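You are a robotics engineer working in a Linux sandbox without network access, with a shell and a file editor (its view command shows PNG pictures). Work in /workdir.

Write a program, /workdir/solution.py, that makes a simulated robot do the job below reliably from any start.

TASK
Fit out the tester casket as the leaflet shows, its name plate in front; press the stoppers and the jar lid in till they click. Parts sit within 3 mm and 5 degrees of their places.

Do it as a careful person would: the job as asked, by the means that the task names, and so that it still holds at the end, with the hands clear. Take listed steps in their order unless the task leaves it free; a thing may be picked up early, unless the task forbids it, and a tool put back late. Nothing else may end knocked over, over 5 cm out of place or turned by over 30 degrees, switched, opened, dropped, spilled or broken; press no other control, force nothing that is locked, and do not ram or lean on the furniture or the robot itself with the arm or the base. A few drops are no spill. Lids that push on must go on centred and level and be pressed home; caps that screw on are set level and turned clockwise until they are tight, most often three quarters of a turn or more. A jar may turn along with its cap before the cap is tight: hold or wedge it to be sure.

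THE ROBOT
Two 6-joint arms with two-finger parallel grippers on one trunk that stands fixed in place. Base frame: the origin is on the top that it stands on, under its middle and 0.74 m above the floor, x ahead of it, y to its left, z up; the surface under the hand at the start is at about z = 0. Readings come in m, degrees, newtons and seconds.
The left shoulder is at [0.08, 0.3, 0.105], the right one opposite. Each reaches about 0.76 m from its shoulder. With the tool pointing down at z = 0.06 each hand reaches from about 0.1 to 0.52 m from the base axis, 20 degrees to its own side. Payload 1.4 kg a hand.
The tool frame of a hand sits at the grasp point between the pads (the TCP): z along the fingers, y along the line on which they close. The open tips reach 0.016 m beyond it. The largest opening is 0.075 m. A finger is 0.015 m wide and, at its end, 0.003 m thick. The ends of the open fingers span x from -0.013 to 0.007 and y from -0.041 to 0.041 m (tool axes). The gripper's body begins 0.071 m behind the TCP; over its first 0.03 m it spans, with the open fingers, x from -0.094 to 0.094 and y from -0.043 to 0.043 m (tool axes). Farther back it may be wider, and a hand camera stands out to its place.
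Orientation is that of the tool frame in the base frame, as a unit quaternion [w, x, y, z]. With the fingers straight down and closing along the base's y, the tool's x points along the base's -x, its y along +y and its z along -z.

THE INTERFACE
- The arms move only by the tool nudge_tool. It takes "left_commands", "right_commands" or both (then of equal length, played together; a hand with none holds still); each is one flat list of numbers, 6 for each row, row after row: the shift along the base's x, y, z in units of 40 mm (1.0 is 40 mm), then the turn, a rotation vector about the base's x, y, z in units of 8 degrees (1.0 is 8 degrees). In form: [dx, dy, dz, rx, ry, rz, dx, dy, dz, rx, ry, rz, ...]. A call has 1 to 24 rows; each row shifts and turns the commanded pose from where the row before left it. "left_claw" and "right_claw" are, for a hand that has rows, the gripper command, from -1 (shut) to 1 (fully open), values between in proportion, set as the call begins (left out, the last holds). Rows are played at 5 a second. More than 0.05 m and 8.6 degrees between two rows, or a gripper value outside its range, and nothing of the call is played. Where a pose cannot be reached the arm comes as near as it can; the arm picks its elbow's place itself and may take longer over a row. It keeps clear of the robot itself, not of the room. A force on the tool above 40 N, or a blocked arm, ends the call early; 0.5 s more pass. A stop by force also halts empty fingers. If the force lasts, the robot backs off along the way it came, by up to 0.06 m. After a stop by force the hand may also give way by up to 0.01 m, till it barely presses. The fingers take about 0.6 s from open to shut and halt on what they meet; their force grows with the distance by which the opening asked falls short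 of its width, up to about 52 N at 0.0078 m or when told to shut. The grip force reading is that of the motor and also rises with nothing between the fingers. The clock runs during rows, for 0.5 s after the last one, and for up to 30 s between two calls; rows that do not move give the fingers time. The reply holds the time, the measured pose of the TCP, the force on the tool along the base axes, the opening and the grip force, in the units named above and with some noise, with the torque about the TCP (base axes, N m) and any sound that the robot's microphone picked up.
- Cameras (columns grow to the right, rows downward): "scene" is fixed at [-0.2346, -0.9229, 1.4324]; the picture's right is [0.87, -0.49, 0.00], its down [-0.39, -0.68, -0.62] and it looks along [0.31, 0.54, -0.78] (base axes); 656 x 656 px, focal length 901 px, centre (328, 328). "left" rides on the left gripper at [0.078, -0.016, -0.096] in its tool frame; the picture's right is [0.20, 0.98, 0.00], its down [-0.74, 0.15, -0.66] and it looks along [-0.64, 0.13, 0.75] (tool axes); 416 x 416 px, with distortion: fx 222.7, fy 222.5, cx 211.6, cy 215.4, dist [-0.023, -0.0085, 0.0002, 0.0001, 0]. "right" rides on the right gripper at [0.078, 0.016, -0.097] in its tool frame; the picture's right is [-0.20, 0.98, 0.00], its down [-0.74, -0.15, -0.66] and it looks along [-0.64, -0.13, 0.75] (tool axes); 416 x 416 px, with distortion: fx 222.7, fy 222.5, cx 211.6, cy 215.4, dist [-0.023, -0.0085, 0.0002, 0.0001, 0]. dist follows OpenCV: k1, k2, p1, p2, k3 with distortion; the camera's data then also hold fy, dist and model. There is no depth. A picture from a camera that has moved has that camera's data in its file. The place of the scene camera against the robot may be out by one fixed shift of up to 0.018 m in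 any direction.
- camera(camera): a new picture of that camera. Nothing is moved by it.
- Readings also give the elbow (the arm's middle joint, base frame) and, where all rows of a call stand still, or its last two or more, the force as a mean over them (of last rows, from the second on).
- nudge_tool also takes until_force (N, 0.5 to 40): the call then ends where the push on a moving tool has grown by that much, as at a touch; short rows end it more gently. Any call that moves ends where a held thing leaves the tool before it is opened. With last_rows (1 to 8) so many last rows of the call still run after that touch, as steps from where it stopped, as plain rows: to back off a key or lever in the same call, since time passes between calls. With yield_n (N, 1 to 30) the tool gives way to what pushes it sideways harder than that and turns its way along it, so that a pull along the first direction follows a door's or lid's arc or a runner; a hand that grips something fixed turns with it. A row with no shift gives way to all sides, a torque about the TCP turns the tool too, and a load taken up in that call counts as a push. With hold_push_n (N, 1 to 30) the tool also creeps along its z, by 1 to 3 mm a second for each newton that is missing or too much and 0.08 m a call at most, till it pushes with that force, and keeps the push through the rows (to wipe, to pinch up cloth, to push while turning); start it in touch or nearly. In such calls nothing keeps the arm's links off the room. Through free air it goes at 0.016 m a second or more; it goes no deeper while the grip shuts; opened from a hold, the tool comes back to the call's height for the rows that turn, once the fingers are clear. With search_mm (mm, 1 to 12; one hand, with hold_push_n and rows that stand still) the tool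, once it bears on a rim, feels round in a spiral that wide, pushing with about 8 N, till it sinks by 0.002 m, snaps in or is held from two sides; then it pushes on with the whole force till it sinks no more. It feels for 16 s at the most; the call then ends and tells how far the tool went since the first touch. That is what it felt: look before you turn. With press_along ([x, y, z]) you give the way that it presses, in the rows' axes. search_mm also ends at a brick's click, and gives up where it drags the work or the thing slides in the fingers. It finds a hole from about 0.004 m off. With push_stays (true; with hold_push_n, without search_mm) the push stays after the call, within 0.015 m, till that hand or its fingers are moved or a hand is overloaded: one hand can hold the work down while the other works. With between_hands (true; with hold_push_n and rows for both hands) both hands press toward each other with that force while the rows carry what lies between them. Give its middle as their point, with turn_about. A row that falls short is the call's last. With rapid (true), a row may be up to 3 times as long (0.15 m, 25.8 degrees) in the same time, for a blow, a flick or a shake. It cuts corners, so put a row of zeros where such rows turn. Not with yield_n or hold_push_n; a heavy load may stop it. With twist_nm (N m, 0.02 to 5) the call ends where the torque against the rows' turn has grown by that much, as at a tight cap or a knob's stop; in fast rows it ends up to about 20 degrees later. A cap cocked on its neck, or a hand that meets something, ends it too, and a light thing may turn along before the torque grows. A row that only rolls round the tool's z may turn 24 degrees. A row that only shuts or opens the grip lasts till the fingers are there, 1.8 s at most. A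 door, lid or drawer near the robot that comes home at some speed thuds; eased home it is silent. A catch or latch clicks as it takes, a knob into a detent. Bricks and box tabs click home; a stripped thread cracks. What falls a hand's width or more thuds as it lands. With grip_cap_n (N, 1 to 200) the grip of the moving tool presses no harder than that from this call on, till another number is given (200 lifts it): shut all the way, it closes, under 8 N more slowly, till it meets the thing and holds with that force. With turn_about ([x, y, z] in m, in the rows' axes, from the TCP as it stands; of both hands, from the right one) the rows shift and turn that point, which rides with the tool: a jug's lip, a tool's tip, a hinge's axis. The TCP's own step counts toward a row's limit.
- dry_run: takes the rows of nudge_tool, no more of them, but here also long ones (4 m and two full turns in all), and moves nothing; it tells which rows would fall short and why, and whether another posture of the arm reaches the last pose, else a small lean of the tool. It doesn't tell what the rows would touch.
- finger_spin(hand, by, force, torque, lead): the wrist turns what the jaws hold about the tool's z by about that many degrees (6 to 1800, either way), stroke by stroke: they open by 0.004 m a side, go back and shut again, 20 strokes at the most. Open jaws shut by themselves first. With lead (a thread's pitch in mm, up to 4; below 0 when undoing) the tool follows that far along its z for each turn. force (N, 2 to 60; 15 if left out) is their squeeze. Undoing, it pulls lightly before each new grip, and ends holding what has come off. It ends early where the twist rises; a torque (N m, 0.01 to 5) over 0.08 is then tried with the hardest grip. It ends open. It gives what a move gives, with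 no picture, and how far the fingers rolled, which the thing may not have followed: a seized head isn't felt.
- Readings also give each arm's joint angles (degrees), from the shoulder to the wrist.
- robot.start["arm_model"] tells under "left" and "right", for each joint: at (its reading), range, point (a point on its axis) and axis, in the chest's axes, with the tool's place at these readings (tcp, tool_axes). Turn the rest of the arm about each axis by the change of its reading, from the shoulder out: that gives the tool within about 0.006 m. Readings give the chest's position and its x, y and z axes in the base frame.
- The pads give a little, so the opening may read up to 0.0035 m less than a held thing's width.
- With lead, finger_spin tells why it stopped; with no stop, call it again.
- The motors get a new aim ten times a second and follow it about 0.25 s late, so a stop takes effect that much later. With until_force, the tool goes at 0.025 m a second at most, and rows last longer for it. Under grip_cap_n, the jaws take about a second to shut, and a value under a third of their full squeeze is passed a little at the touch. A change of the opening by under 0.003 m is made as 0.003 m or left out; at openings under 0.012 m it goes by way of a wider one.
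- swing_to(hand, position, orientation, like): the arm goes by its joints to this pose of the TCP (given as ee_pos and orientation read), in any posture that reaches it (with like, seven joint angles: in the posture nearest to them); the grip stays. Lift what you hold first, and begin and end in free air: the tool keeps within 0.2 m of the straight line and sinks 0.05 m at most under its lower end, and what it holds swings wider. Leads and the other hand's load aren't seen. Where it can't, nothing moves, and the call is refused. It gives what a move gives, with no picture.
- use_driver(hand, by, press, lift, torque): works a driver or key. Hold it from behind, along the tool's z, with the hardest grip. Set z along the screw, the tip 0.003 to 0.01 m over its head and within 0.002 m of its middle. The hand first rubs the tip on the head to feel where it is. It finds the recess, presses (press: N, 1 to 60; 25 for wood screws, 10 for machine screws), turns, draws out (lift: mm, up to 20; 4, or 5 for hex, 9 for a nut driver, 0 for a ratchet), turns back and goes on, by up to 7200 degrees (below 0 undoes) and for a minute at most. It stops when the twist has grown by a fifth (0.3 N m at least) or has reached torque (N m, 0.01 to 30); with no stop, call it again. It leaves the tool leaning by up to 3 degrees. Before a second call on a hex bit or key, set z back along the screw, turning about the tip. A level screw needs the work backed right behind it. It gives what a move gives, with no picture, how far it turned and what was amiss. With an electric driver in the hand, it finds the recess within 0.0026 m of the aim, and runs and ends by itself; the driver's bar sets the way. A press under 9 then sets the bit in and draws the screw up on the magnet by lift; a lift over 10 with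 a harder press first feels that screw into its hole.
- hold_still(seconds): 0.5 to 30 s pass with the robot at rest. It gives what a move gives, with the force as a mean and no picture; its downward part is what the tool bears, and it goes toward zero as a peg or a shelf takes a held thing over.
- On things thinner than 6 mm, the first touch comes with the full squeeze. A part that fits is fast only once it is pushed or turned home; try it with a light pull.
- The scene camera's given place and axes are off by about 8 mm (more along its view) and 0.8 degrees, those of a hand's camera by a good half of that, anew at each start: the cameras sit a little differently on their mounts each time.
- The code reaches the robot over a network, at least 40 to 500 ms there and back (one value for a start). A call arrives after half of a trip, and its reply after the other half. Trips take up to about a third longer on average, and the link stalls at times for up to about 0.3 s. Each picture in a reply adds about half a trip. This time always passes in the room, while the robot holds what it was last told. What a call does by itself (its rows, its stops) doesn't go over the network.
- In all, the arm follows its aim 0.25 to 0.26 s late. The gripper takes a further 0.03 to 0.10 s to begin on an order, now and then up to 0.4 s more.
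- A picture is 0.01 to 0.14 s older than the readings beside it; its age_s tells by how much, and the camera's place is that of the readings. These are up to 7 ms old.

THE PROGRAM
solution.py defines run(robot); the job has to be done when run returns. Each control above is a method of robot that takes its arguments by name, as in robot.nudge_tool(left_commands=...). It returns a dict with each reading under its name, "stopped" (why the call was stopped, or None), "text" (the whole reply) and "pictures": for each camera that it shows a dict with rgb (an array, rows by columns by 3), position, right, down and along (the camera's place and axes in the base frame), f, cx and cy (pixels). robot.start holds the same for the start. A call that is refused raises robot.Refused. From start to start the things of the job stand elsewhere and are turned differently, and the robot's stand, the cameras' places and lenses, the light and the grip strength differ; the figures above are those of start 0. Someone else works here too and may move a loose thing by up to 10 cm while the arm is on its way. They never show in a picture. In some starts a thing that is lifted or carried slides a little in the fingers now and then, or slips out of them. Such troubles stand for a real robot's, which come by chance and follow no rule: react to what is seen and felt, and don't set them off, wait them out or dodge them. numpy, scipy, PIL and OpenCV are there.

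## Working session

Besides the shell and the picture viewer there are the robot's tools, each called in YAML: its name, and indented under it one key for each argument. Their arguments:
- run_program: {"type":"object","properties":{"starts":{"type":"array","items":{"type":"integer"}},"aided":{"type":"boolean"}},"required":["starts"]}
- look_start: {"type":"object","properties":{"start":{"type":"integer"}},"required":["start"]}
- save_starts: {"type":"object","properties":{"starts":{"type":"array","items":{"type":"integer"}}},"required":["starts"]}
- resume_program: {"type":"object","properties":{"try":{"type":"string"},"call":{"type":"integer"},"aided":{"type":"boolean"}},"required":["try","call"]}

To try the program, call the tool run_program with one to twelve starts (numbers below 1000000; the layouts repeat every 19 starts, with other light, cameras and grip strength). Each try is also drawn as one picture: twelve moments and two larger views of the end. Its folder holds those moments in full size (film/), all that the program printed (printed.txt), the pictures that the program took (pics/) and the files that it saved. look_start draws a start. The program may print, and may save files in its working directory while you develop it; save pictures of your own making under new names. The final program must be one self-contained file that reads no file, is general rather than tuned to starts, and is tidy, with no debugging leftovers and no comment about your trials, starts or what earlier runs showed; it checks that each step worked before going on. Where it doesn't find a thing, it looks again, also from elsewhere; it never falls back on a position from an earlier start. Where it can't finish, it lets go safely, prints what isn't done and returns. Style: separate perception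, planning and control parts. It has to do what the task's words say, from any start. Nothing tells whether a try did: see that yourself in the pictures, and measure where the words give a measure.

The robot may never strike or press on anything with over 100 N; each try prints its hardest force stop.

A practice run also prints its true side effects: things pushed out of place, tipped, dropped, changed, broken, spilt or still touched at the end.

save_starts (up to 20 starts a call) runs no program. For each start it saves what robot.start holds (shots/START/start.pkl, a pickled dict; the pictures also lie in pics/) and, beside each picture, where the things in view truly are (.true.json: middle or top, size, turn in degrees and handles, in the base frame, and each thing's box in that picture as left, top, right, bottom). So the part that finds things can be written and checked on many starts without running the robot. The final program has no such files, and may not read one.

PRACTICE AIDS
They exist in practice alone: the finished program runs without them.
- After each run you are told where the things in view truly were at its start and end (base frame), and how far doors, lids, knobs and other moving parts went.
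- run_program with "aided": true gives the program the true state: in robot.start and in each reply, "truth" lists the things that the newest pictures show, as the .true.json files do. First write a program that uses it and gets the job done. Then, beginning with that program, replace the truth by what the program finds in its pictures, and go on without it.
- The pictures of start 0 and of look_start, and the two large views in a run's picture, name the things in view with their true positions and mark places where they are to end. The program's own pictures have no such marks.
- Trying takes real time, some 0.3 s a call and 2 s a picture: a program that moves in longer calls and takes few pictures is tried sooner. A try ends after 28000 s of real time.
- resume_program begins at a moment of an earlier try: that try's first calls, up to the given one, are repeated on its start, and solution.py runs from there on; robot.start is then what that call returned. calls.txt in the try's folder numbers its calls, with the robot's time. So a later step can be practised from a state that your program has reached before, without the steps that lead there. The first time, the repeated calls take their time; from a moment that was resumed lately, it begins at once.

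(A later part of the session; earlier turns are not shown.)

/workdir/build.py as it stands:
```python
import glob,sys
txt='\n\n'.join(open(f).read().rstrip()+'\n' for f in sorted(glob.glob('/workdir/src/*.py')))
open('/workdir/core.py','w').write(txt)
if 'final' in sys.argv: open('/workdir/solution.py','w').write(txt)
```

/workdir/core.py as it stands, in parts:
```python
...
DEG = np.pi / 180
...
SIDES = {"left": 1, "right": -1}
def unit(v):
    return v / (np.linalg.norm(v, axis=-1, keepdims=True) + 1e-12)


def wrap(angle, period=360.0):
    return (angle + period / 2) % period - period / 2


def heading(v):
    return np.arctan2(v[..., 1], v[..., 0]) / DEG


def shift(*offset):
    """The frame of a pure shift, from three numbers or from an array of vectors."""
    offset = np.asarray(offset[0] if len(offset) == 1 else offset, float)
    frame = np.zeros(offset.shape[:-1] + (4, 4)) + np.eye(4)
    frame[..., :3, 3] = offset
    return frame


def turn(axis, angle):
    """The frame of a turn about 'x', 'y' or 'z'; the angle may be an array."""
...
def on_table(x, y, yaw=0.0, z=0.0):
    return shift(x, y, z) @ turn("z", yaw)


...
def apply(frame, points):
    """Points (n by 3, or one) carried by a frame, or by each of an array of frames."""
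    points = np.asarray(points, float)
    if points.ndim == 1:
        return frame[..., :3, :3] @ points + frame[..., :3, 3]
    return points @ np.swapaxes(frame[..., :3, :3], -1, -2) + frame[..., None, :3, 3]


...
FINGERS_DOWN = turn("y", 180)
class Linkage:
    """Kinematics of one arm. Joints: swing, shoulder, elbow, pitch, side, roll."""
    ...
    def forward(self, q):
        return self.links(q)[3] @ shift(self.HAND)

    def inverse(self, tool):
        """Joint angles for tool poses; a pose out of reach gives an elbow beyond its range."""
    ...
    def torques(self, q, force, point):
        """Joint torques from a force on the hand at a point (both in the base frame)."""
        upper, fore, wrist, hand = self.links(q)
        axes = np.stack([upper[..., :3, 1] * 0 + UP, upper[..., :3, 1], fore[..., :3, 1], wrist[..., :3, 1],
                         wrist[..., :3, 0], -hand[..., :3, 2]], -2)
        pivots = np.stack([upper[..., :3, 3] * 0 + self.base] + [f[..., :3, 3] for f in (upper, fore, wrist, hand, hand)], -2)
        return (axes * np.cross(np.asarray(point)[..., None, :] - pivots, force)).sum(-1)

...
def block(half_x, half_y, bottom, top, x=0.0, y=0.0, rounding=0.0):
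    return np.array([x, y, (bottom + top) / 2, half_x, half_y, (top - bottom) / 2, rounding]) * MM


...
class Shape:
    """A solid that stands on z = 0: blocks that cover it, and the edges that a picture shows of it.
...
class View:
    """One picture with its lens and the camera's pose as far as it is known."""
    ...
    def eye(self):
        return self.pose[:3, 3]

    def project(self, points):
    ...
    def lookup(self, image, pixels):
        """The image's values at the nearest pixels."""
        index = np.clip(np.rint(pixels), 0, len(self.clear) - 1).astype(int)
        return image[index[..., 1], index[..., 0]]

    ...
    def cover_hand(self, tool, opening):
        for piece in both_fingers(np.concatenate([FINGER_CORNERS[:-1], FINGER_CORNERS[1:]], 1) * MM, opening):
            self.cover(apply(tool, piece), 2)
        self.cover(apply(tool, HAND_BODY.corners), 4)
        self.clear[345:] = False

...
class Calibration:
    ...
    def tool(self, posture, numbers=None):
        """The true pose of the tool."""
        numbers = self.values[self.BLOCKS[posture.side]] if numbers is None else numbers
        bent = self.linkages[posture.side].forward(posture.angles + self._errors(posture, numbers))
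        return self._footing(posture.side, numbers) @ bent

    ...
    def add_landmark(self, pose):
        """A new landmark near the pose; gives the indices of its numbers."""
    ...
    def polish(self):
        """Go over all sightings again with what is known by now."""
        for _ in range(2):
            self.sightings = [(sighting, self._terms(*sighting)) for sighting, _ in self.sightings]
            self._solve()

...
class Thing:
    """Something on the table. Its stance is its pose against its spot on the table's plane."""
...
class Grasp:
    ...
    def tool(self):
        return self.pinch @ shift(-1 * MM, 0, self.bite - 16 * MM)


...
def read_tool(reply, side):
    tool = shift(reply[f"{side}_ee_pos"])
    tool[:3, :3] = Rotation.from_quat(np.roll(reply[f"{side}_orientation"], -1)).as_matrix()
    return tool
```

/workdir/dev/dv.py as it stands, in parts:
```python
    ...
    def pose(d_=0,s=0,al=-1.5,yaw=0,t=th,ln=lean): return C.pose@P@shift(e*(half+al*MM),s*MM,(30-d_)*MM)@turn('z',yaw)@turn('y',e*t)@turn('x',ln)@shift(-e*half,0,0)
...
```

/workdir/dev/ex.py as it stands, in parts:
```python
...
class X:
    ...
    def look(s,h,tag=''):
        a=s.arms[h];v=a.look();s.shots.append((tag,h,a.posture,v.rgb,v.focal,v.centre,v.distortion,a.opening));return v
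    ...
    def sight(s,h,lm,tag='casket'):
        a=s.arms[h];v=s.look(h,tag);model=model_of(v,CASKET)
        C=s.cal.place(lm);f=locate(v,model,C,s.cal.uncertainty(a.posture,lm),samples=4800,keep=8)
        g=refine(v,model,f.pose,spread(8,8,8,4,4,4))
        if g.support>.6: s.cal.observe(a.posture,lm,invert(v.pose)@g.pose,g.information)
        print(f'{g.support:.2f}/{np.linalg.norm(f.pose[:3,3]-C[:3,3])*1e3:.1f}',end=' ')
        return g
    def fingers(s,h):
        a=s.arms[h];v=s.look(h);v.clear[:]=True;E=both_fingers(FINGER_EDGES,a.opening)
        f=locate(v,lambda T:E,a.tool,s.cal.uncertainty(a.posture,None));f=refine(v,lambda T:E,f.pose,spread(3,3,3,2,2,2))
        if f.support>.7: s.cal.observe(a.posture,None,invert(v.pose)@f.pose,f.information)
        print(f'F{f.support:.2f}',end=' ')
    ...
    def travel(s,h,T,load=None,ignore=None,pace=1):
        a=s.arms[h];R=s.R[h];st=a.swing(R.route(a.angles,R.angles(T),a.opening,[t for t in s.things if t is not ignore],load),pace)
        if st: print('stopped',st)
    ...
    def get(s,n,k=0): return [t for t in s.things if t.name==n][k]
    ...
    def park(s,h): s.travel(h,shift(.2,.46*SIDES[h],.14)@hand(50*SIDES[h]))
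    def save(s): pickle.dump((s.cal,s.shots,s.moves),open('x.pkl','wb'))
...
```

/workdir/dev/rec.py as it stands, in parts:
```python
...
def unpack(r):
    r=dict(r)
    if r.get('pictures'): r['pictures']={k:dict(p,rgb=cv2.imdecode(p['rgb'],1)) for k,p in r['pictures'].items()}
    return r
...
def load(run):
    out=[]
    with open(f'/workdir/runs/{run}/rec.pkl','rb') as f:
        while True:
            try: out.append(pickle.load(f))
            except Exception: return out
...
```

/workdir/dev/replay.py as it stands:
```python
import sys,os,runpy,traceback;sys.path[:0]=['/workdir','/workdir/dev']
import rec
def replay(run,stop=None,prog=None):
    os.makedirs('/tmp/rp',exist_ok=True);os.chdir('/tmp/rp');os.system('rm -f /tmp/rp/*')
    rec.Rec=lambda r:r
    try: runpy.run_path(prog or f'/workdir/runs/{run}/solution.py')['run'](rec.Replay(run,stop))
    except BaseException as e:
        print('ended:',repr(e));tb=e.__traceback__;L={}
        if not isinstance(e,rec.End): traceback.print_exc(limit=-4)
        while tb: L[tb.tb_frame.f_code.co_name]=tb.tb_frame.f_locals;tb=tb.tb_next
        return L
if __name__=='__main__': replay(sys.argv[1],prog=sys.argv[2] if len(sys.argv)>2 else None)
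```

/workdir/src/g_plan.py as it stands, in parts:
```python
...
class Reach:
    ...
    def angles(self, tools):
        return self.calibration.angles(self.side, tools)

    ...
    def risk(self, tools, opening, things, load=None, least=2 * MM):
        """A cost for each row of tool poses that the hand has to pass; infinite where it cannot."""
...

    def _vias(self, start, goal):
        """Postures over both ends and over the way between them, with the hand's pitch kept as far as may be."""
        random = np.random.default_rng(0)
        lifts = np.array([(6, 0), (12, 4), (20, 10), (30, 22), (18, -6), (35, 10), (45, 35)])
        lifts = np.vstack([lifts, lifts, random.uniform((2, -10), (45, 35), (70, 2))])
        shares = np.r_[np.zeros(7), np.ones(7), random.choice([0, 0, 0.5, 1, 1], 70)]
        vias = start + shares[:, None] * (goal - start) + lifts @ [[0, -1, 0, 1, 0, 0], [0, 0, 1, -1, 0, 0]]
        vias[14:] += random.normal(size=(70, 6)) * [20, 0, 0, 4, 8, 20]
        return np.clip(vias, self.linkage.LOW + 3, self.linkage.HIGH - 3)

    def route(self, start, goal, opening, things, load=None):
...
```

View /workdir/v/a.png

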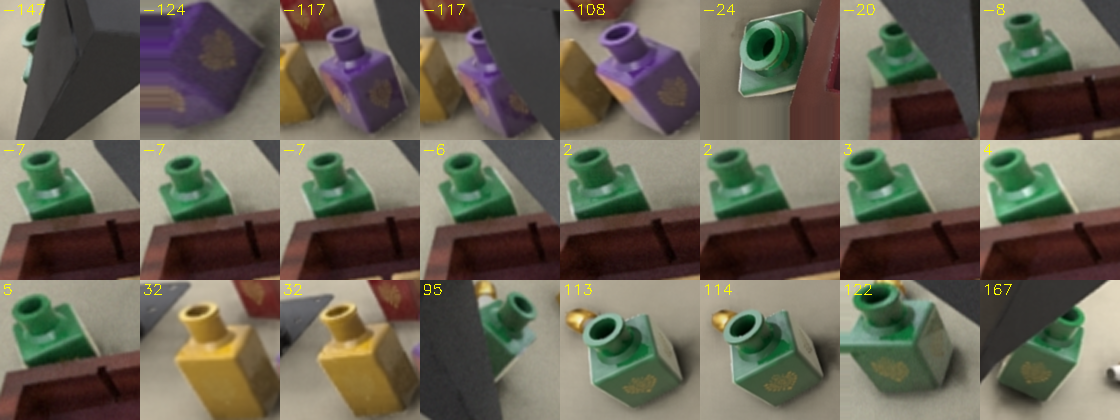

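```bash
cd /workdir/dev; cat > b5.py <<'E'
from ex import *
L=Linkage([.06,-.3,.105]);A=[];B=[]
for run,st in(('014_start8','013_start8'),('013_start8','011_start8')):
    aim=pickle.load(open(f'/workdir/runs/{st}/state.pkl','rb'))[2]['right'][1];T=L.forward(aim)
    for n,kw,r in rec.load(run)[1:]:
        if n!='nudge_tool' or 'right_commands' not in kw: continue
        for row in np.reshape(kw['right_commands'],(-1,6)):
            T=T.copy();T[:3,3]+=row[:3]*.04;T[:3,:3]=Rotation.from_rotvec(row[3:]*8*DEG).as_matrix()@T[:3,:3]
        P=read_tool(r,'right');q=L.inverse(P);F=np.array(r['right_ft_force']);M=np.array(r['right_wrist_torque'])
        tau=L.torques(q,F,P[:3,3]);e=1e-4;J=np.array([Rotation.from_matrix(L.forward(q+e*d)[:3,:3]@P[:3,:3].T).as_rotvec()-Rotation.from_matrix(L.forward(q)[:3,:3]@P[:3,:3].T).as_rotvec() for d in np.eye(6)])/(e*DEG)
        A.append(L.inverse(T)-q);B.append(tau+J@M)
A=np.array(A);B=np.array(B)
for j in range(6):
    k=np.polyfit(A[:,j]*DEG,-B[:,j],1);print(j,k,np.std(-B[:,j]-np.polyval(k,A[:,j]*DEG)),np.std(B[:,j]))
E
python3 b5.py; cd ..; python3 - <<'E'
p='src/g_plan.py';s=open(p).read()
s=s.replace('''    def _vias(self, start, goal):''','''    def vantages(self, target, distances, opening, things, load=None):
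        """Postures that put the target in the clear part of the picture, and the camera's places in them."""
        pitch, side, roll = np.meshgrid((-55, -40, -25, -10, 5, 20), (-30, -15, 0, 15, 30), np.arange(-100, 101, 25))
        turns = turn("z", heading(target - self.linkage.base)) @ turn("y", pitch) @ turn("x", side) @ turn("z", roll)
        turns, mount = (turns @ FINGERS_DOWN).reshape(-1, 4, 4), self.calibration.mount(self.side)
        tools = np.vstack([shift(target) @ turns @ shift(-apply(mount, distance * unit(np.array([0, -0.38, 1]))))
                           for distance in distances])
        tools = tools[self.risk(tools[:, None], opening, things, load, least=0.016) < 0.7]
        return self.angles(tools), apply(tools, mount[:3, 3])

    def _vias(self, start, goal):''')
open(p,'w').write(s)
E
python3 build.py; cat > solution.py <<'E'
import sys; sys.path.insert(0,'/workdir/dev')
from ex import *
SURVEY=[(.2,.5),(.45,.5),(.55,.3),(.35,.3),(.5,.08),(.3,.05),(.1,.08),(.19,.22)]
def run(robot):
    r=rec.Rec(robot);x=X(r);C=x.get('tester');lm=x.cal.add_landmark(C.pose)
    x.things=[t for t in x.things if t.name in('pole','foot')]+[Thing('u',Shape([block(450,700,0,66,x=300),block(200,420,0,400,x=650)]),np.eye(4))]
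    x.park('left')
    for h in('right','left'):
        a=x.arms[h];R=x.R[h]
        for px,py in SURVEY:
            p=np.array([px,py*SIDES[h],0.02]);Q,E=R.vantages(p,(.26,.3,.34),.075,x.things)
            if not len(Q): print('none',p);continue
            d=np.linalg.norm(E-p,axis=1);st=np.arccos((E-p)[:,2]/d)/DEG;k=(st-100*d+.05*np.abs(Q-a.angles).max(1)).argmin();print(h,p,Q[k].round(),E[k],round(st[k]))
            x.travel(h,R.tools(Q[k]));x.look(h,'survey')
        c=C.pose[:3,3]+[0,0,.03];Q,E=R.vantages(c,(.18,.21),.075,x.things);used=[]
        for k in range(6):
            d=np.min([np.linalg.norm((Q-u)*[1,1,1,1,1.5,.6],axis=1) for u in used],0) if used else -np.abs(Q[:,4:]).sum(1)
            q=Q[d.argmax()];used.append(q);x.travel(h,R.tools(q))
            if k in(0,3): x.fingers(h)
            x.sight(h,lm)
        x.cal.polish();print(len(Q));x.park(h)
    x.save()
E
```

```text
0 [39.919  0.114] 0.20276080000934055 0.2899677082342302
1 [25.651  0.189] 0.7254461261773404 0.7965802254369158
2 [78.961  0.284] 0.6855709223724319 1.2418713957642913
3 [-4.739 -0.02 ] 0.7332076188426444 0.7346471527669729
4 [ 6.657 -0.004] 0.15174024243972795 0.16069470624669047
5 [ 5.202 -0.023] 0.12347667978108971 0.1347301301835368
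```

run_program:
  starts: [2]
  aided: true

```text
start 2: the program crashed; ended at 52 s after 31 calls; force stops 0; side effects: none; picture: runs/015_start2/film.png
truly, at the start (base frame, m): tester casket middle [0.3, -0.229, 0.021], turned 2.0 degrees; long divider middle [0.477, -0.408, 0.022], turned -90.0 degrees; short divider middle [0.429, -0.356, 0.022], turned -90.0 degrees; short divider middle [0.43, -0.46, 0.022], turned -90.0 degrees; short divider middle [0.381, -0.409, 0.022], turned -90.0 degrees; red decanter middle [0.503, 0.226, 0.032], turned 59.0 degrees; green decanter middle [0.355, 0.252, 0.032], turned 107.0 degrees; blue decanter middle [0.161, 0.11, 0.032], turned -57.0 degrees; purple decanter middle [0.281, 0.084, 0.032], turned 170.0 degrees; yellow decanter middle [0.141, -0.11, 0.032], turned -26.0 degrees; white decanter middle [0.371, 0.036, 0.032], turned -66.0 degrees; oudh jar middle [0.295, 0.162, 0.028], turned 109.0 degrees; copper funnel middle [0.357, -0.066, 0.028], turned -66.0 degrees; decanter stopper middle [0.227, -0.498, 0.009], turned 70.0 degrees; decanter stopper middle [0.45, -0.208, 0.009], turned -119.0 degrees; decanter stopper middle [0.319, -0.452, 0.009], turned -124.0 degrees
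truly, at the end (base frame, m): tester casket middle [0.3, -0.229, 0.021], turned 2.0 degrees; long divider middle [0.477, -0.408, 0.022], turned -90.0 degrees; short divider middle [0.429, -0.356, 0.022], turned -90.0 degrees; short divider middle [0.43, -0.46, 0.022], turned -90.0 degrees; short divider middle [0.381, -0.409, 0.022], turned -90.0 degrees; red decanter middle [0.503, 0.226, 0.032], turned 59.0 degrees; green decanter middle [0.355, 0.252, 0.032], turned 107.0 degrees; blue decanter middle [0.161, 0.11, 0.032], turned -57.0 degrees; purple decanter middle [0.281, 0.084, 0.032], turned 170.0 degrees; yellow decanter middle [0.141, -0.11, 0.032], turned -26.0 degrees; white decanter middle [0.371, 0.036, 0.032], turned -66.0 degrees; oudh jar middle [0.295, 0.162, 0.028], turned 109.0 degrees; copper funnel middle [0.357, -0.066, 0.028], turned -66.0 degrees; decanter stopper middle [0.227, -0.498, 0.009], turned 70.0 degrees; decanter stopper middle [0.45, -0.208, 0.009], turned -119.0 degrees; decanter stopper middle [0.319, -0.452, 0.009], turned -124.0 degrees
right [ 0.2  -0.5   0.02] [-85. -11. 110.  80.  17. -68.] [ 0.208 -0.48   0.279] 5
right [ 0.45 -0.5   0.02] [-43.  28.  65.  82.  17. -83.] [ 0.448 -0.479  0.279] 5
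right [ 0.55 -0.3   0.02] [-42.   4. 119.  37.  58. -53.] [ 0.304 -0.365  0.246] 48
right [ 0.35 -0.3   0.02] [-26.  -2. 103.  78.  18. -73.] [ 0.338 -0.282  0.279] 5
right [ 0.5  -0.08  0.02] [ 24. -15. 114.  41.   2. -99.] [ 0.298 -0.059  0.292] 37
right [ 0.3  -0.05  0.02] [ 25.   8.  92.  77.  18. -78.] [ 0.279 -0.046  0.279] 5
right [ 0.1  -0.08  0.02] [ 45. -14. 113.  82.  19. -64.] [ 0.081 -0.088  0.279] 5
none [ 0.19 -0.22  0.02]
F0.94 0.94/6.8 0.83/2.8 0.90/2.7 F0.90 0.91/1.9 Traceback (most recent call last):
  File "<frozen runpy>", line 203, in _run_module_as_main
  File "<frozen runpy>", line 88, in _run_code
  File "solution.py", line 18, in run
    q=Q[d.argmax()];used.append(q);x.travel(h,R.tools(q))
                                   ~~~~~~~~^^^^^^^^^^^^^^
  File "/workdir/dev/ex.py", line 59, in travel
    a=s.arms[h];R=s.R[h];st=a.swing(R.route(a.angles,R.angles(T),a.opening,[t for t in s.things if t is not ignore],load),pace)
                                    ~~~~~~~^^^^^^^^^^^^^^^^^^^^^^^^^^^^^^^^^^^^^^^^^^^^^^^^^^^^^^^^^^^^^^^^^^^^^^^^^^^^^^
  File "/workdir/core.py", line 811, in route
    raise Trouble(f"no clear way for the {self.side} arm")
core.Trouble: no clear way for the right arm
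```

```bash
cd /workdir/dev; cat > b5.py <<'E'
from ex import *
L=Linkage([.06,-.3,.105])
for run,st in(('010_start7',0),('009_start7',0)):
    T=None
    for i,(n,kw,r) in enumerate(rec.load(run)):
        if n=='swing_to' or (n=='start' and run[:3]=='009'): T=read_tool(r,'right')
        if n!='nudge_tool' or 'right_commands' not in kw or T is None: continue
        for row in np.reshape(kw['right_commands'],(-1,6)):
            T=T.copy();T[:3,3]+=row[:3]*.04;T[:3,:3]=Rotation.from_rotvec(row[3:]*8*DEG).as_matrix()@T[:3,:3]
        P=read_tool(r,'right');q=L.inverse(P);F=np.array(r['right_ft_force'])
        if F[2]>7: lag=L.inverse(T)-q;tau=L.torques(q,F,P[:3,3]);print(run,i,F,r['right_wrist_torque'],'lag',lag.round(1),'tau',tau.round(2),'k',(-tau/(lag*DEG)).round(0))
E
python3 b5.py | cut -c1-230; cat > b6.py <<'E'
from replay import *
from ex import *
L=replay('015_start2');l=L['route'];print(l['start'],l['goal'],l['room'],len(l['corners']),len(l['checked']))
E
python3 b6.py 2>&1 | tail -2
```

```text
010_start7 14 [2.3 1.8 7.2] [-0.15, 0.02, -0.02] lag [-0.   0.3  1.7 -2.   0.  -0. ] tau [-0.26 -1.73 -2.51 -0.61  0.23 -0.12] k [-1283.   354.    84.   -17. -2891.  -671.]
010_start7 15 [ 1.9  2.4 10.1] [-0.17, -0.01, -0.03] lag [ 0.   0.9  2.  -2.4  0.1 -0. ] tau [-0.09 -2.41 -3.27 -0.64  0.47 -0.14] k [ 210.  156.   95.  -15. -246. -197.]
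010_start7 16 [ 2.9  0.8 12.3] [-0.23, -0.04, -0.02] lag [-0.1  1.2  2.7 -3.3  0.1  0.1] tau [-0.53 -2.92 -3.66 -0.49  0.27 -0.1 ] k [-310.  141.   79.   -9. -294.   67.]
010_start7 17 [ 2.1 -0.3 15.2] [-0.24, 0.03, -0.03] lag [ 0.2  1.7  3.  -3.9 -0.3 -0.2] tau [-0.5  -3.57 -3.99 -0.16  0.39 -0.05] k [184. 118.  75.  -2.  75. -17.]
010_start7 18 [ 2.3 -1.6 18.1] [-0.28, -0.02, -0.04] lag [ 0.1  2.5  3.3 -4.4 -0.2 -0.1] tau [-0.72 -4.23 -4.49  0.02  0.35 -0.01] k [420.  97.  78.   0. 104.  -6.]
010_start7 19 [ 2.2 -0.7 18.7] [-0.31, 0.08, -0.02] lag [ 0.1  2.7  3.4 -4.7 -0.3  0. ] tau [-0.58 -4.39 -4.81 -0.13  0.49 -0.05] k [265.  93.  80.  -2. 111. 322.]
009_start7 91 [1.7 1.6 7.6] [-0.17, -0.02, -0.02] lag [ 3.  -4.3  1.4  2.7 -0.5 -2.6] tau [-0.13 -1.99 -2.41 -0.41  0.29 -0.09] k [  2. -27.  96.   9.  36.  -2.]
009_start7 92 [ 2.9  2.2 13.5] [-0.21, -0.04, -0.05] lag [ 3.  -4.   2.2  1.7 -0.5 -2.7] tau [-0.3  -3.51 -4.13 -0.6   0.47 -0.14] k [  6. -50. 105.  21.  49.  -3.]
009_start7 93 [ 2.7  1.1 14.7] [-0.24, 0.03, -0.01] lag [ 3.3 -3.5  2.8  1.  -1.1 -3. ] tau [-0.43 -3.77 -4.13 -0.37  0.44 -0.1 ] k [  8. -61.  85.  22.  23.  -2.]
009_start7 94 [-4.  -1.9 14.1] [-0.25, 0.06, -0.03] lag [ 2.9 -2.1  1.4 -0.6 -3.4 -2.8] tau [ 0.58 -3.35 -1.77  1.35  0.94  0.06] k [-12. -90.  71. 128.  16.   1.]
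009_start7 95 [ 0.1  0.7 16. ] [-0.36, 0.32, 0.05] lag [ 3.  -2.6  2.3  0.6 -5.7 -2.6] tau [ 0.09 -4.18 -3.76  0.17  1.   -0.11] k [ -2. -93.  94. -16.  10.  -3.]
009_start7 96 [ 0.  -1.1 16.8] [-0.39, 0.24, 0.02] lag [ 3.  -2.6  2.3  0.6 -5.7 -2.6] tau [-0.18 -4.33 -3.55  0.49  0.85 -0.04] k [  4. -97.  89. -46.   9.  -1.]
F0.94 0.94/6.8 0.83/2.8 0.90/2.7 F0.90 0.91/1.9 ended: Trouble('no clear way for the right arm')
[ -5.138 -37.952 136.284  58.075   9.037 -80.407] [ 37.212 -36.644 135.425  57.971  -8.231  80.854] [0.026 0.023] 15 124
```

```bash
cd /workdir; python3 - <<'E'
p='src/g_plan.py';s=open(p).read()
s=s.replace('''        return np.clip(vias, self.linkage.LOW + 3, self.linkage.HIGH - 3)
''','''        hubs = [(swing, *bend, *wrist) for swing in np.linspace(start[0], goal[0], 3) for wrist in (start[4:], goal[4:])
                for bend in ((0, 100, 78), (-12, 105, 65), (15, 80, 75), (0, 90, 55))]
        return np.clip(np.vstack([vias, hubs]), self.linkage.LOW + 3, self.linkage.HIGH - 3)
''')
open(p,'w').write(s)
s=open('solution.py').read()
s=s.replace("(.26,.3,.34)","(.28,.34)").replace(";print(h,p,Q[k].round(),E[k],round(st[k]))","").replace("(.19,.22)]","(.22,.2)]")
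open('solution.py','w').write(s)
E
python3 build.py
```

```text
(no output)
```

run_program:
  starts: [2,4,28,31,15]
  aided: true

```text
start 2: the program ran to its end; ended at 138 s after 73 calls; force stops 0; side effects: none; picture: runs/016_start2/film.png
truly, at the start (base frame, m): tester casket middle [0.3, -0.229, 0.021], turned 2.0 degrees; long divider middle [0.477, -0.408, 0.022], turned -90.0 degrees; short divider middle [0.429, -0.356, 0.022], turned -90.0 degrees; short divider middle [0.43, -0.46, 0.022], turned -90.0 degrees; short divider middle [0.381, -0.409, 0.022], turned -90.0 degrees; red decanter middle [0.503, 0.226, 0.032], turned 59.0 degrees; green decanter middle [0.355, 0.252, 0.032], turned 107.0 degrees; blue decanter middle [0.161, 0.11, 0.032], turned -57.0 degrees; purple decanter middle [0.281, 0.084, 0.032], turned 170.0 degrees; yellow decanter middle [0.141, -0.11, 0.032], turned -26.0 degrees; white decanter middle [0.371, 0.036, 0.032], turned -66.0 degrees; oudh jar middle [0.295, 0.162, 0.028], turned 109.0 degrees; copper funnel middle [0.357, -0.066, 0.028], turned -66.0 degrees; decanter stopper middle [0.227, -0.498, 0.009], turned 70.0 degrees; decanter stopper middle [0.45, -0.208, 0.009], turned -119.0 degrees; decanter stopper middle [0.319, -0.452, 0.009], turned -124.0 degrees
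truly, at the end (base frame, m): tester casket middle [0.315, -0.179, 0.021], turned 2.0 degrees; long divider middle [0.477, -0.408, 0.022], turned -90.0 degrees; short divider middle [0.429, -0.356, 0.022], turned -90.0 degrees; short divider middle [0.43, -0.46, 0.022], turned -90.0 degrees; short divider middle [0.381, -0.409, 0.022], turned -90.0 degrees; red decanter middle [0.503, 0.226, 0.032], turned 59.0 degrees; green decanter middle [0.355, 0.252, 0.032], turned 107.0 degrees; blue decanter middle [0.161, 0.11, 0.032], turned -57.0 degrees; purple decanter middle [0.281, 0.084, 0.032], turned 170.0 degrees; yellow decanter middle [0.141, -0.11, 0.032], turned -26.0 degrees; white decanter middle [0.371, 0.036, 0.032], turned -66.0 degrees; oudh jar middle [0.295, 0.162, 0.028], turned 109.0 degrees; copper funnel middle [0.357, -0.066, 0.028], turned -66.0 degrees; decanter stopper middle [0.227, -0.498, 0.009], turned 70.0 degrees; decanter stopper middle [0.45, -0.208, 0.009], turned -119.0 degrees; decanter stopper middle [0.319, -0.452, 0.009], turned -124.0 degrees
F0.94 0.96/5.7 0.29/3.8 0.33/7.7 F0.96 0.19/11.2 0.40/17.8 0.20/8.8 112
F0.99 0.46/84.6 0.51/50.5 0.72/78.3 F0.88 0.35/1.6 0.38/1.0 0.38/9.8 23

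start 4: the program ran to its end; ended at 132 s after 71 calls; force stops 0; side effects: none; picture: runs/016_start4/film.png
truly, at the start (base frame, m): tester casket middle [0.41, -0.071, 0.021], turned 17.0 degrees; long divider middle [0.473, -0.31, 0.022], turned -90.0 degrees; short divider middle [0.425, -0.258, 0.022], turned -90.0 degrees; short divider middle [0.425, -0.362, 0.022], turned -90.0 degrees; short divider middle [0.377, -0.31, 0.022], turned -90.0 degrees; red decanter middle [0.339, 0.115, 0.032], turned -127.0 degrees; green decanter middle [0.333, 0.047, 0.032], turned 129.0 degrees; blue decanter middle [0.447, 0.121, 0.032], turned -122.0 degrees; purple decanter middle [0.442, 0.284, 0.032], turned 51.0 degrees; yellow decanter middle [0.54, 0.214, 0.032], turned -43.0 degrees; white decanter middle [0.187, 0.041, 0.032], turned 169.0 degrees; oudh jar middle [0.116, 0.037, 0.028], turned -32.0 degrees; decanter stopper middle [0.395, -0.177, 0.009], turned -13.0 degrees; decanter stopper middle [0.21, -0.3, 0.009], turned 156.0 degrees; decanter stopper middle [0.342, -0.314, 0.009], turned -105.0 degrees; decanter stopper middle [0.276, -0.153, 0.009], turned 64.0 degrees
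truly, at the end (base frame, m): tester casket middle [0.41, -0.071, 0.021], turned 17.0 degrees; long divider middle [0.473, -0.31, 0.022], turned -90.0 degrees; short divider middle [0.425, -0.258, 0.022], turned -90.0 degrees; short divider middle [0.425, -0.362, 0.022], turned -90.0 degrees; short divider middle [0.377, -0.31, 0.022], turned -90.0 degrees; red decanter middle [0.339, 0.115, 0.032], turned -127.0 degrees; green decanter middle [0.333, 0.047, 0.032], turned 129.0 degrees; blue decanter middle [0.447, 0.121, 0.032], turned -122.0 degrees; purple decanter middle [0.442, 0.284, 0.032], turned 51.0 degrees; yellow decanter middle [0.54, 0.214, 0.032], turned -43.0 degrees; white decanter middle [0.187, 0.041, 0.032], turned 169.0 degrees; oudh jar middle [0.116, 0.037, 0.028], turned -32.0 degrees; copper funnel middle [0.208, 0.237, 0.028], turned -95.0 degrees; decanter stopper middle [0.395, -0.177, 0.009], turned -13.0 degrees; decanter stopper middle [0.21, -0.3, 0.009], turned 156.0 degrees; decanter stopper middle [0.342, -0.314, 0.009], turned -105.0 degrees
F0.97 0.92/11.7 0.96/5.2 0.90/1.8 F0.97 0.92/0.8 0.92/0.8 0.91/0.5 22
F0.95 0.87/21.7 0.90/5.5 0.84/1.0 F0.95 0.91/1.8 0.82/0.3 0.83/0.5 14

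start 28: the program ran to its end; ended at 130 s after 73 calls; force stops 0; side effects: none; picture: runs/016_start28/film.png
truly, at the start (base frame, m): tester casket middle [0.334, -0.026, 0.021], turned 3.0 degrees; long divider middle [0.473, -0.21, 0.022], turned -90.0 degrees; short divider middle [0.425, -0.158, 0.022], turned -90.0 degrees; short divider middle [0.425, -0.262, 0.022], turned -90.0 degrees; short divider middle [0.377, -0.21, 0.022], turned -90.0 degrees; red decanter middle [0.618, 0.376, 0.032], turned 97.0 degrees; green decanter middle [0.389, 0.183, 0.032], turned -61.0 degrees; blue decanter middle [0.155, 0.359, 0.032], turned -10.0 degrees; purple decanter middle [0.195, 0.213, 0.032], turned -14.0 degrees; yellow decanter middle [0.503, 0.277, 0.032], turned 171.0 degrees; white decanter middle [0.436, 0.442, 0.032], turned -167.0 degrees; oudh jar middle [0.314, 0.248, 0.028], turned -18.0 degrees; copper funnel middle [0.361, 0.089, 0.028], turned -20.0 degrees; decanter stopper middle [0.503, 0.016, 0.009], turned 86.0 degrees; decanter stopper middle [0.24, 0.103, 0.009], turned -36.0 degrees; decanter stopper middle [0.195, 0.047, 0.009], turned -28.0 degrees
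truly, at the end (base frame, m): tester casket middle [0.334, -0.026, 0.021], turned 3.0 degrees; long divider middle [0.473, -0.21, 0.022], turned -90.0 degrees; short divider middle [0.425, -0.158, 0.022], turned -90.0 degrees; short divider middle [0.425, -0.262, 0.022], turned -90.0 degrees; short divider middle [0.377, -0.21, 0.022], turned -90.0 degrees; red decanter middle [0.618, 0.376, 0.032], turned 97.0 degrees; green decanter middle [0.389, 0.183, 0.032], turned -61.0 degrees; blue decanter middle [0.155, 0.359, 0.032], turned -10.0 degrees; purple decanter middle [0.195, 0.213, 0.032], turned -14.0 degrees; yellow decanter middle [0.503, 0.277, 0.032], turned 171.0 degrees; white decanter middle [0.436, 0.442, 0.032], turned -167.0 degrees; oudh jar middle [0.314, 0.248, 0.028], turned -18.0 degrees; copper funnel middle [0.361, 0.089, 0.028], turned -20.0 degrees; decanter stopper middle [0.503, 0.016, 0.009], turned 86.0 degrees; decanter stopper middle [0.24, 0.103, 0.009], turned -36.0 degrees; decanter stopper middle [0.195, 0.047, 0.009], turned -28.0 degrees
F0.97 0.92/12.1 0.90/3.9 0.89/1.6 F0.99 0.95/0.8 0.81/0.8 0.90/0.8 72
F0.93 0.87/5.4 0.91/2.1 0.80/1.7 F0.99 0.87/2.5 0.85/0.8 0.96/1.4 70

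start 31: the program ran to its end; ended at 147 s after 75 calls; force stops 0; side effects: none; picture: runs/016_start31/film.png
truly, at the start (base frame, m): tester casket middle [0.422, -0.003, 0.021], turned -141.0 degrees; long divider middle [0.455, -0.354, 0.022], turned -94.0 degrees; short divider middle [0.411, -0.299, 0.022], turned -94.0 degrees; short divider middle [0.403, -0.402, 0.022], turned -94.0 degrees; short divider middle [0.359, -0.347, 0.022], turned -94.0 degrees; red decanter middle [0.271, 0.018, 0.032], turned -28.0 degrees; blue decanter middle [0.182, 0.255, 0.032], turned 59.0 degrees; purple decanter middle [0.393, 0.289, 0.032], turned 92.0 degrees; yellow decanter middle [0.136, -0.008, 0.032], turned 1.0 degrees; white decanter middle [0.327, 0.138, 0.032], turned -81.0 degrees; oudh jar middle [0.199, -0.022, 0.028], turned -148.0 degrees; copper funnel middle [0.362, 0.198, 0.028], turned -80.0 degrees; decanter stopper middle [0.188, -0.348, 0.009], turned 140.0 degrees; decanter stopper middle [0.187, -0.243, 0.009], turned -43.0 degrees; decanter stopper middle [0.531, -0.421, 0.009], turned 137.0 degrees; decanter stopper middle [0.506, -0.155, 0.009], turned -123.0 degrees
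truly, at the end (base frame, m): tester casket middle [0.422, -0.003, 0.021], turned -141.0 degrees; long divider middle [0.455, -0.354, 0.022], turned -94.0 degrees; short divider middle [0.411, -0.299, 0.022], turned -94.0 degrees; short divider middle [0.403, -0.402, 0.022], turned -94.0 degrees; short divider middle [0.359, -0.347, 0.022], turned -94.0 degrees; red decanter middle [0.271, 0.018, 0.032], turned -28.0 degrees; green decanter middle [0.566, 0.183, 0.032], turned 126.0 degrees; purple decanter middle [0.393, 0.289, 0.032], turned 92.0 degrees; yellow decanter middle [0.136, -0.008, 0.032], turned 1.0 degrees; white decanter middle [0.327, 0.138, 0.032], turned -81.0 degrees; oudh jar middle [0.199, -0.022, 0.028], turned -148.0 degrees; copper funnel middle [0.362, 0.198, 0.028], turned -80.0 degrees; decanter stopper middle [0.188, -0.348, 0.009], turned 140.0 degrees; decanter stopper middle [0.187, -0.243, 0.009], turned -43.0 degrees; decanter stopper middle [0.531, -0.421, 0.009], turned 137.0 degrees; decanter stopper middle [0.506, -0.155, 0.009], turned -123.0 degrees
F1.00 0.89/4.2 0.93/4.8 0.87/1.7 F1.00 0.88/0.8 0.88/0.8 0.91/0.5 15
F0.97 0.88/14.4 0.94/0.8 0.92/2.2 F0.99 0.96/0.4 0.92/0.5 0.94/0.4 15

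start 15: the program ran to its end; ended at 137 s after 73 calls; force stops 0; side effects: none; picture: runs/016_start15/film.png
truly, at the start (base frame, m): tester casket middle [0.322, -0.029, 0.021], turned 178.0 degrees; long divider middle [0.426, -0.223, 0.022], turned -95.0 degrees; short divider middle [0.383, -0.167, 0.022], turned -95.0 degrees; short divider middle [0.374, -0.271, 0.022], turned -95.0 degrees; short divider middle [0.331, -0.215, 0.022], turned -95.0 degrees; red decanter middle [0.236, 0.395, 0.032], turned 99.0 degrees; green decanter middle [0.423, 0.28, 0.032], turned -54.0 degrees; blue decanter middle [0.343, 0.287, 0.032], turned 16.0 degrees; purple decanter middle [0.078, 0.05, 0.032], turned 49.0 degrees; yellow decanter middle [0.325, 0.145, 0.032], turned -136.0 degrees; white decanter middle [0.433, 0.172, 0.032], turned -156.0 degrees; oudh jar middle [0.442, 0.086, 0.028], turned -171.0 degrees; copper funnel middle [0.48, 0.389, 0.028], turned 105.0 degrees; decanter stopper middle [0.159, 0.05, 0.009], turned -29.0 degrees; decanter stopper middle [0.156, -0.354, 0.009], turned -174.0 degrees; decanter stopper middle [0.285, -0.449, 0.009], turned 73.0 degrees
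truly, at the end (base frame, m): tester casket middle [0.322, -0.029, 0.021], turned 178.0 degrees; long divider middle [0.426, -0.223, 0.022], turned -95.0 degrees; short divider middle [0.383, -0.167, 0.022], turned -95.0 degrees; short divider middle [0.374, -0.271, 0.022], turned -95.0 degrees; short divider middle [0.331, -0.215, 0.022], turned -95.0 degrees; red decanter middle [0.236, 0.395, 0.032], turned 99.0 degrees; green decanter middle [0.423, 0.28, 0.032], turned -54.0 degrees; blue decanter middle [0.343, 0.287, 0.032], turned 16.0 degrees; purple decanter middle [0.078, 0.05, 0.032], turned 49.0 degrees; yellow decanter middle [0.325, 0.145, 0.032], turned -136.0 degrees; white decanter middle [0.433, 0.172, 0.032], turned -156.0 degrees; oudh jar middle [0.442, 0.086, 0.028], turned -171.0 degrees; copper funnel middle [0.48, 0.389, 0.028], turned 105.0 degrees; decanter stopper middle [0.159, 0.05, 0.009], turned -29.0 degrees; decanter stopper middle [0.156, -0.354, 0.009], turned -174.0 degrees; decanter stopper middle [0.285, -0.449, 0.009], turned 73.0 degrees
F0.96 0.90/9.1 0.92/1.9 0.96/1.8 F0.98 0.83/0.7 0.83/0.5 0.90/0.3 84
F0.96 0.85/19.1 0.90/0.8 0.88/0.8 F0.98 0.96/1.1 0.82/0.7 0.92/0.9 76
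```

```bash
cd /workdir/dev; cat > sv.py <<'E'
from ex import *
def survey(run):
    cal,shots,_=pickle.load(open(f'/workdir/runs/{run}/x.pkl','rb'));V=[]
    for tag,h,post,rgb,f,c,d,op in shots:
        if tag!='survey': continue
        v=View(dict(rgb=rgb,f=f[0],fy=f[1],cx=c[0]+.5,cy=c[1]+.5,dist=d,position=[0,0,0],right=[1,0,0],down=[0,1,0],along=[0,0,1]))
        v.pose=cal.tool(post)@cal.mount(h);v.cover_hand(cal.tool(post),op);v.side=h;v.posture=post;V.append(v)
    return V,rec.load(run)[0][2]['truth'],cal
def grid(ims,n,path,s=1):
    ims=list(ims);ims+=[ims[0]*0]*(-len(ims)%n);im=np.vstack([np.hstack(ims[i:i+n]) for i in range(0,len(ims),n)])
    cv2.imwrite(path,cv2.resize(np.ascontiguousarray(im[...,::-1]),None,fx=s,fy=s,interpolation=cv2.INTER_AREA))
if __name__=='__main__':
    V,t,_=survey(sys.argv[1]);grid([v.rgb[345::-1,::-1] for v in V],4,'/workdir/v/a.png',.9)
E
python3 sv.py 016_start28
```

```text
(no output)
```

View /workdir/v/a.png

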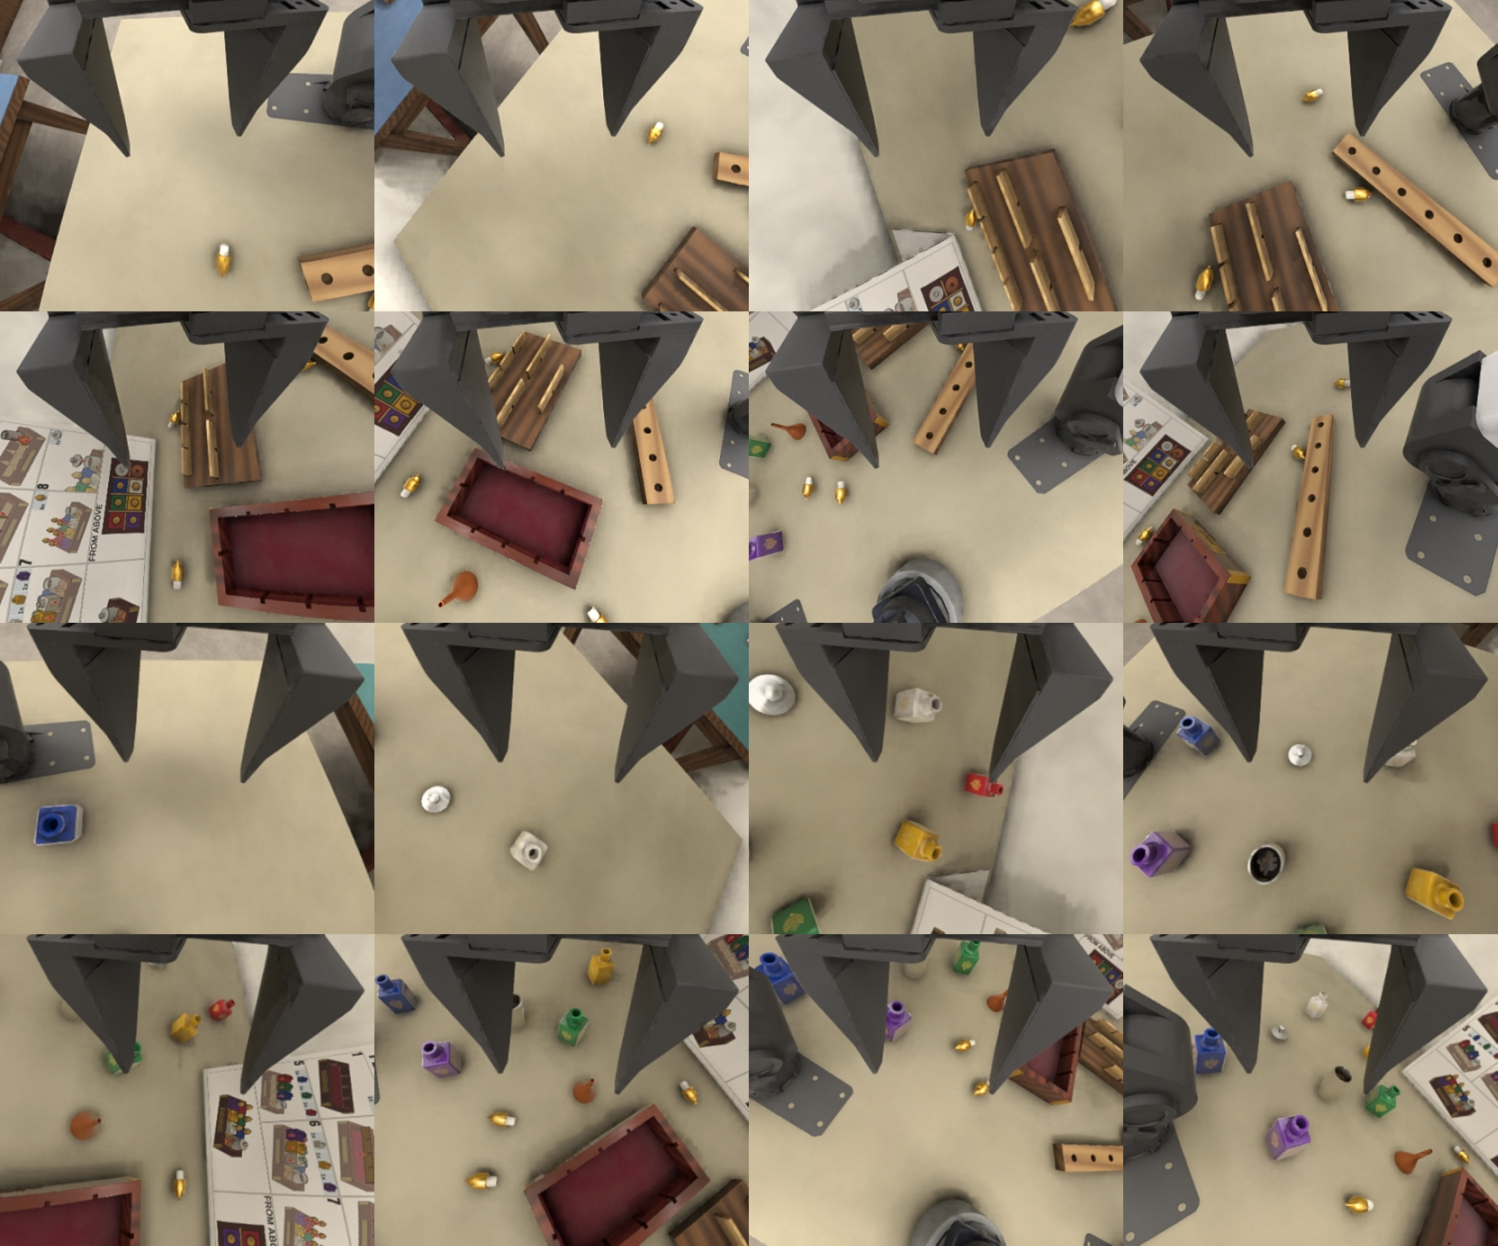

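```bash
cd /workdir
cd dev; cat > b7.py <<'E'
from sv import *
import collections
S=collections.defaultdict(list);G=np.array([[x,y,0] for x in np.arange(.05,.5,.01) for y in np.arange(-.58,.58,.01)])
ring=lambda r,z:[(r*np.cos(a),r*np.sin(a),z) for a in np.arange(6)]
P={'tester':[(x,y,10) for x in(-50,0,50) for y in(-10,10)],'copper':ring(8,14),'oudh':ring(6,55),'decanter':[(0,0,9),(-3,0,9)],'long':[(x,0,36) for x in(-60,-20,20,60)]}
for run in('016_start4','016_start28','016_start31','016_start15','016_start2'):
    V,tr,cal=survey(run)
    for h in SIDES:
        W=[v for v in V if v.side==h];c=np.vstack([v.lookup(v.smooth,v.project(G))[v.lookup(v.clear,v.project(G))] for v in W]);tab=np.exp(np.median(np.log((c+1)/(c+1).mean(1,keepdims=True)),0));print(run,h,tab,np.percentile(c.mean(1),[10,50,90]).round(),[int(np.median(v.smooth[v.clear])) for v in W])
        if run=='016_start2': continue
        for v in W:
            lev=np.median(v.smooth[v.clear].mean(1))
            for t in tr:
                n=t['name'].split()[0];T=on_table(*t['centre'][:2],t['yaw'])
                items=[(n,P.get(n,ring(9,35)))] if n!='short' else []
                if n=='tester': items+=[('rim',[(x,y,41) for x in(-63,-21,21,63) for y in(-46,46)])]
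                if n=='long': items+=[('rack',[(x,y,18) for x in(-80,0,80) for y in(-24,-72)])]
                if n=='decanter': items+=[('plug+',[(12,0,9)]),('plug-',[(-12,0,9)])]
                for n,pts in items:
                    p=apply(T,np.array(pts)*MM);uv=v.project(p)
                    if not v.lookup(v.clear,uv).all() or unit(v.eye-p[0])[2]<.75: continue
                    c=np.median(v.lookup(v.smooth,uv),0)/tab*[1.08,1.05,.87];hs=cv2.cvtColor(np.float32(c/lev)[None,None],cv2.COLOR_RGB2HSV)[0,0];hs[0]=wrap(hs[0]-100)+100;S[n].append(hs)
for n,a in S.items(): print(n,len(a),*[np.percentile(np.array(a)[:,k],[3,20,50,80,97]).round(0 if k==0 else 2) for k in range(3)])
E
python3 b7.py
```

```text
016_start4 left [1.101 1.024 0.874] [ 72. 144. 169.] [149, 149, 136, 136, 145, 138, 149, 142]
016_start4 right [1.122 1.027 0.848] [ 55. 133. 169.] [140, 121, 123, 122, 125, 147, 154, 125]
016_start28 left [1.127 1.034 0.837] [ 69. 140. 164.] [152, 145, 140, 134, 127, 124, 149, 137]
016_start28 right [1.11  1.03  0.858] [ 62. 144. 185.] [160, 171, 145, 139, 118, 154, 151, 121]
016_start31 left [1.056 1.035 0.908] [ 72. 138. 160.] [138, 138, 133, 134, 128, 132, 147, 150]
016_start31 right [1.068 1.025 0.906] [ 62. 150. 185.] [168, 143, 150, 142, 158, 144, 174, 137]
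016_start15 left [1.141 1.026 0.83 ] [ 58. 127. 150.] [134, 120, 133, 126, 120, 121, 122, 135]
016_start15 right [1.107 1.029 0.861] [ 64. 148. 189.] [163, 154, 139, 157, 128, 142, 166, 144]
016_start2 left [1.104 1.03  0.864] [ 53. 107. 178.] [139, 146, 152, 143, 110, 97, 100, 108]
016_start2 right [1.079 1.034 0.884] [ 57. 133. 171.] [157, 124, 113, 113, 139, 146, 158, 122]
purple 12 [269. 270. 271. 273. 274.] [0.41 0.46 0.49 0.55 0.58] [0.69 0.74 0.76 0.82 0.98]
red 6 [-3. -2. -1. -1. -0.] [0.66 0.68 0.71 0.74 0.75] [0.8  0.85 0.89 0.98 0.99]
green 6 [129. 133. 134. 136. 139.] [0.46 0.57 0.58 0.6  0.65] [0.67 0.7  0.74 0.75 0.82]
blue 8 [223. 224. 225. 228. 229.] [0.53 0.56 0.63 0.75 0.75] [0.64 0.75 0.89 0.95 1.05]
tester 11 [-6. -5. -5. -4. -3.] [0.47 0.49 0.51 0.53 0.54] [0.54 0.59 0.62 0.64 0.69]
white 8 [57. 58. 61. 64. 64.] [0.08 0.08 0.09 0.1  0.11] [1.12 1.23 1.26 1.3  1.39]
oudh 7 [23. 26. 27. 31. 36.] [0.17 0.22 0.25 0.26 0.33] [0.2  0.22 0.29 0.44 0.55]
decanter 43 [43. 45. 47. 51. 63.] [0.33 0.43 0.57 0.62 0.7 ] [1.04 1.34 1.52 1.73 1.85]
plug+ 45 [53. 58. 64. 70. 93.] [0.06 0.08 0.08 0.1  0.12] [1.19 1.34 1.51 1.62 1.73]
plug- 44 [40. 42. 45. 49. 63.] [0.39 0.52 0.61 0.7  0.79] [0.86 1.07 1.47 1.62 1.85]
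long 5 [37. 37. 37. 39. 40.] [0.41 0.41 0.47 0.52 0.53] [0.72 0.72 1.09 1.27 1.34]
rim 1 [15. 15. 15. 15. 15.] [0.46 0.46 0.46 0.46 0.46] [0.81 0.81 0.81 0.81 0.81]
yellow 5 [43. 44. 45. 46. 46.] [0.77 0.81 0.85 0.85 0.86] [1.17 1.23 1.27 1.36 1.36]
copper 10 [24. 24. 24. 25. 26.] [0.57 0.67 0.69 0.72 0.72] [0.79 0.83 0.88 0.96 0.97]
rack 2 [29. 29. 30. 30. 31.] [0.45 0.45 0.45 0.45 0.45] [0.64 0.66 0.7  0.73 0.75]
```

```bash
cd /workdir/dev; cat > b8.py <<'E'
from sv import *
V,tr,cal=survey('016_start28');st=rec.unpack(rec.load('016_start28')[0][2]);s=View(st['pictures']['scene'])
c=s.project(np.array([.6,0,.12])).astype(int);print(c)
a=s.rgb[max(0,c[1]-139):max(0,c[1]-139)+277,c[0]-139:c[0]+138];a=cv2.resize(a,(832,832),interpolation=cv2.INTER_CUBIC)
grid([a,cv2.resize(V[12].rgb,(832,832),interpolation=cv2.INTER_CUBIC)],2,'/workdir/v/a.png')
E
python3 b8.py
```

```text
[541 212]
```

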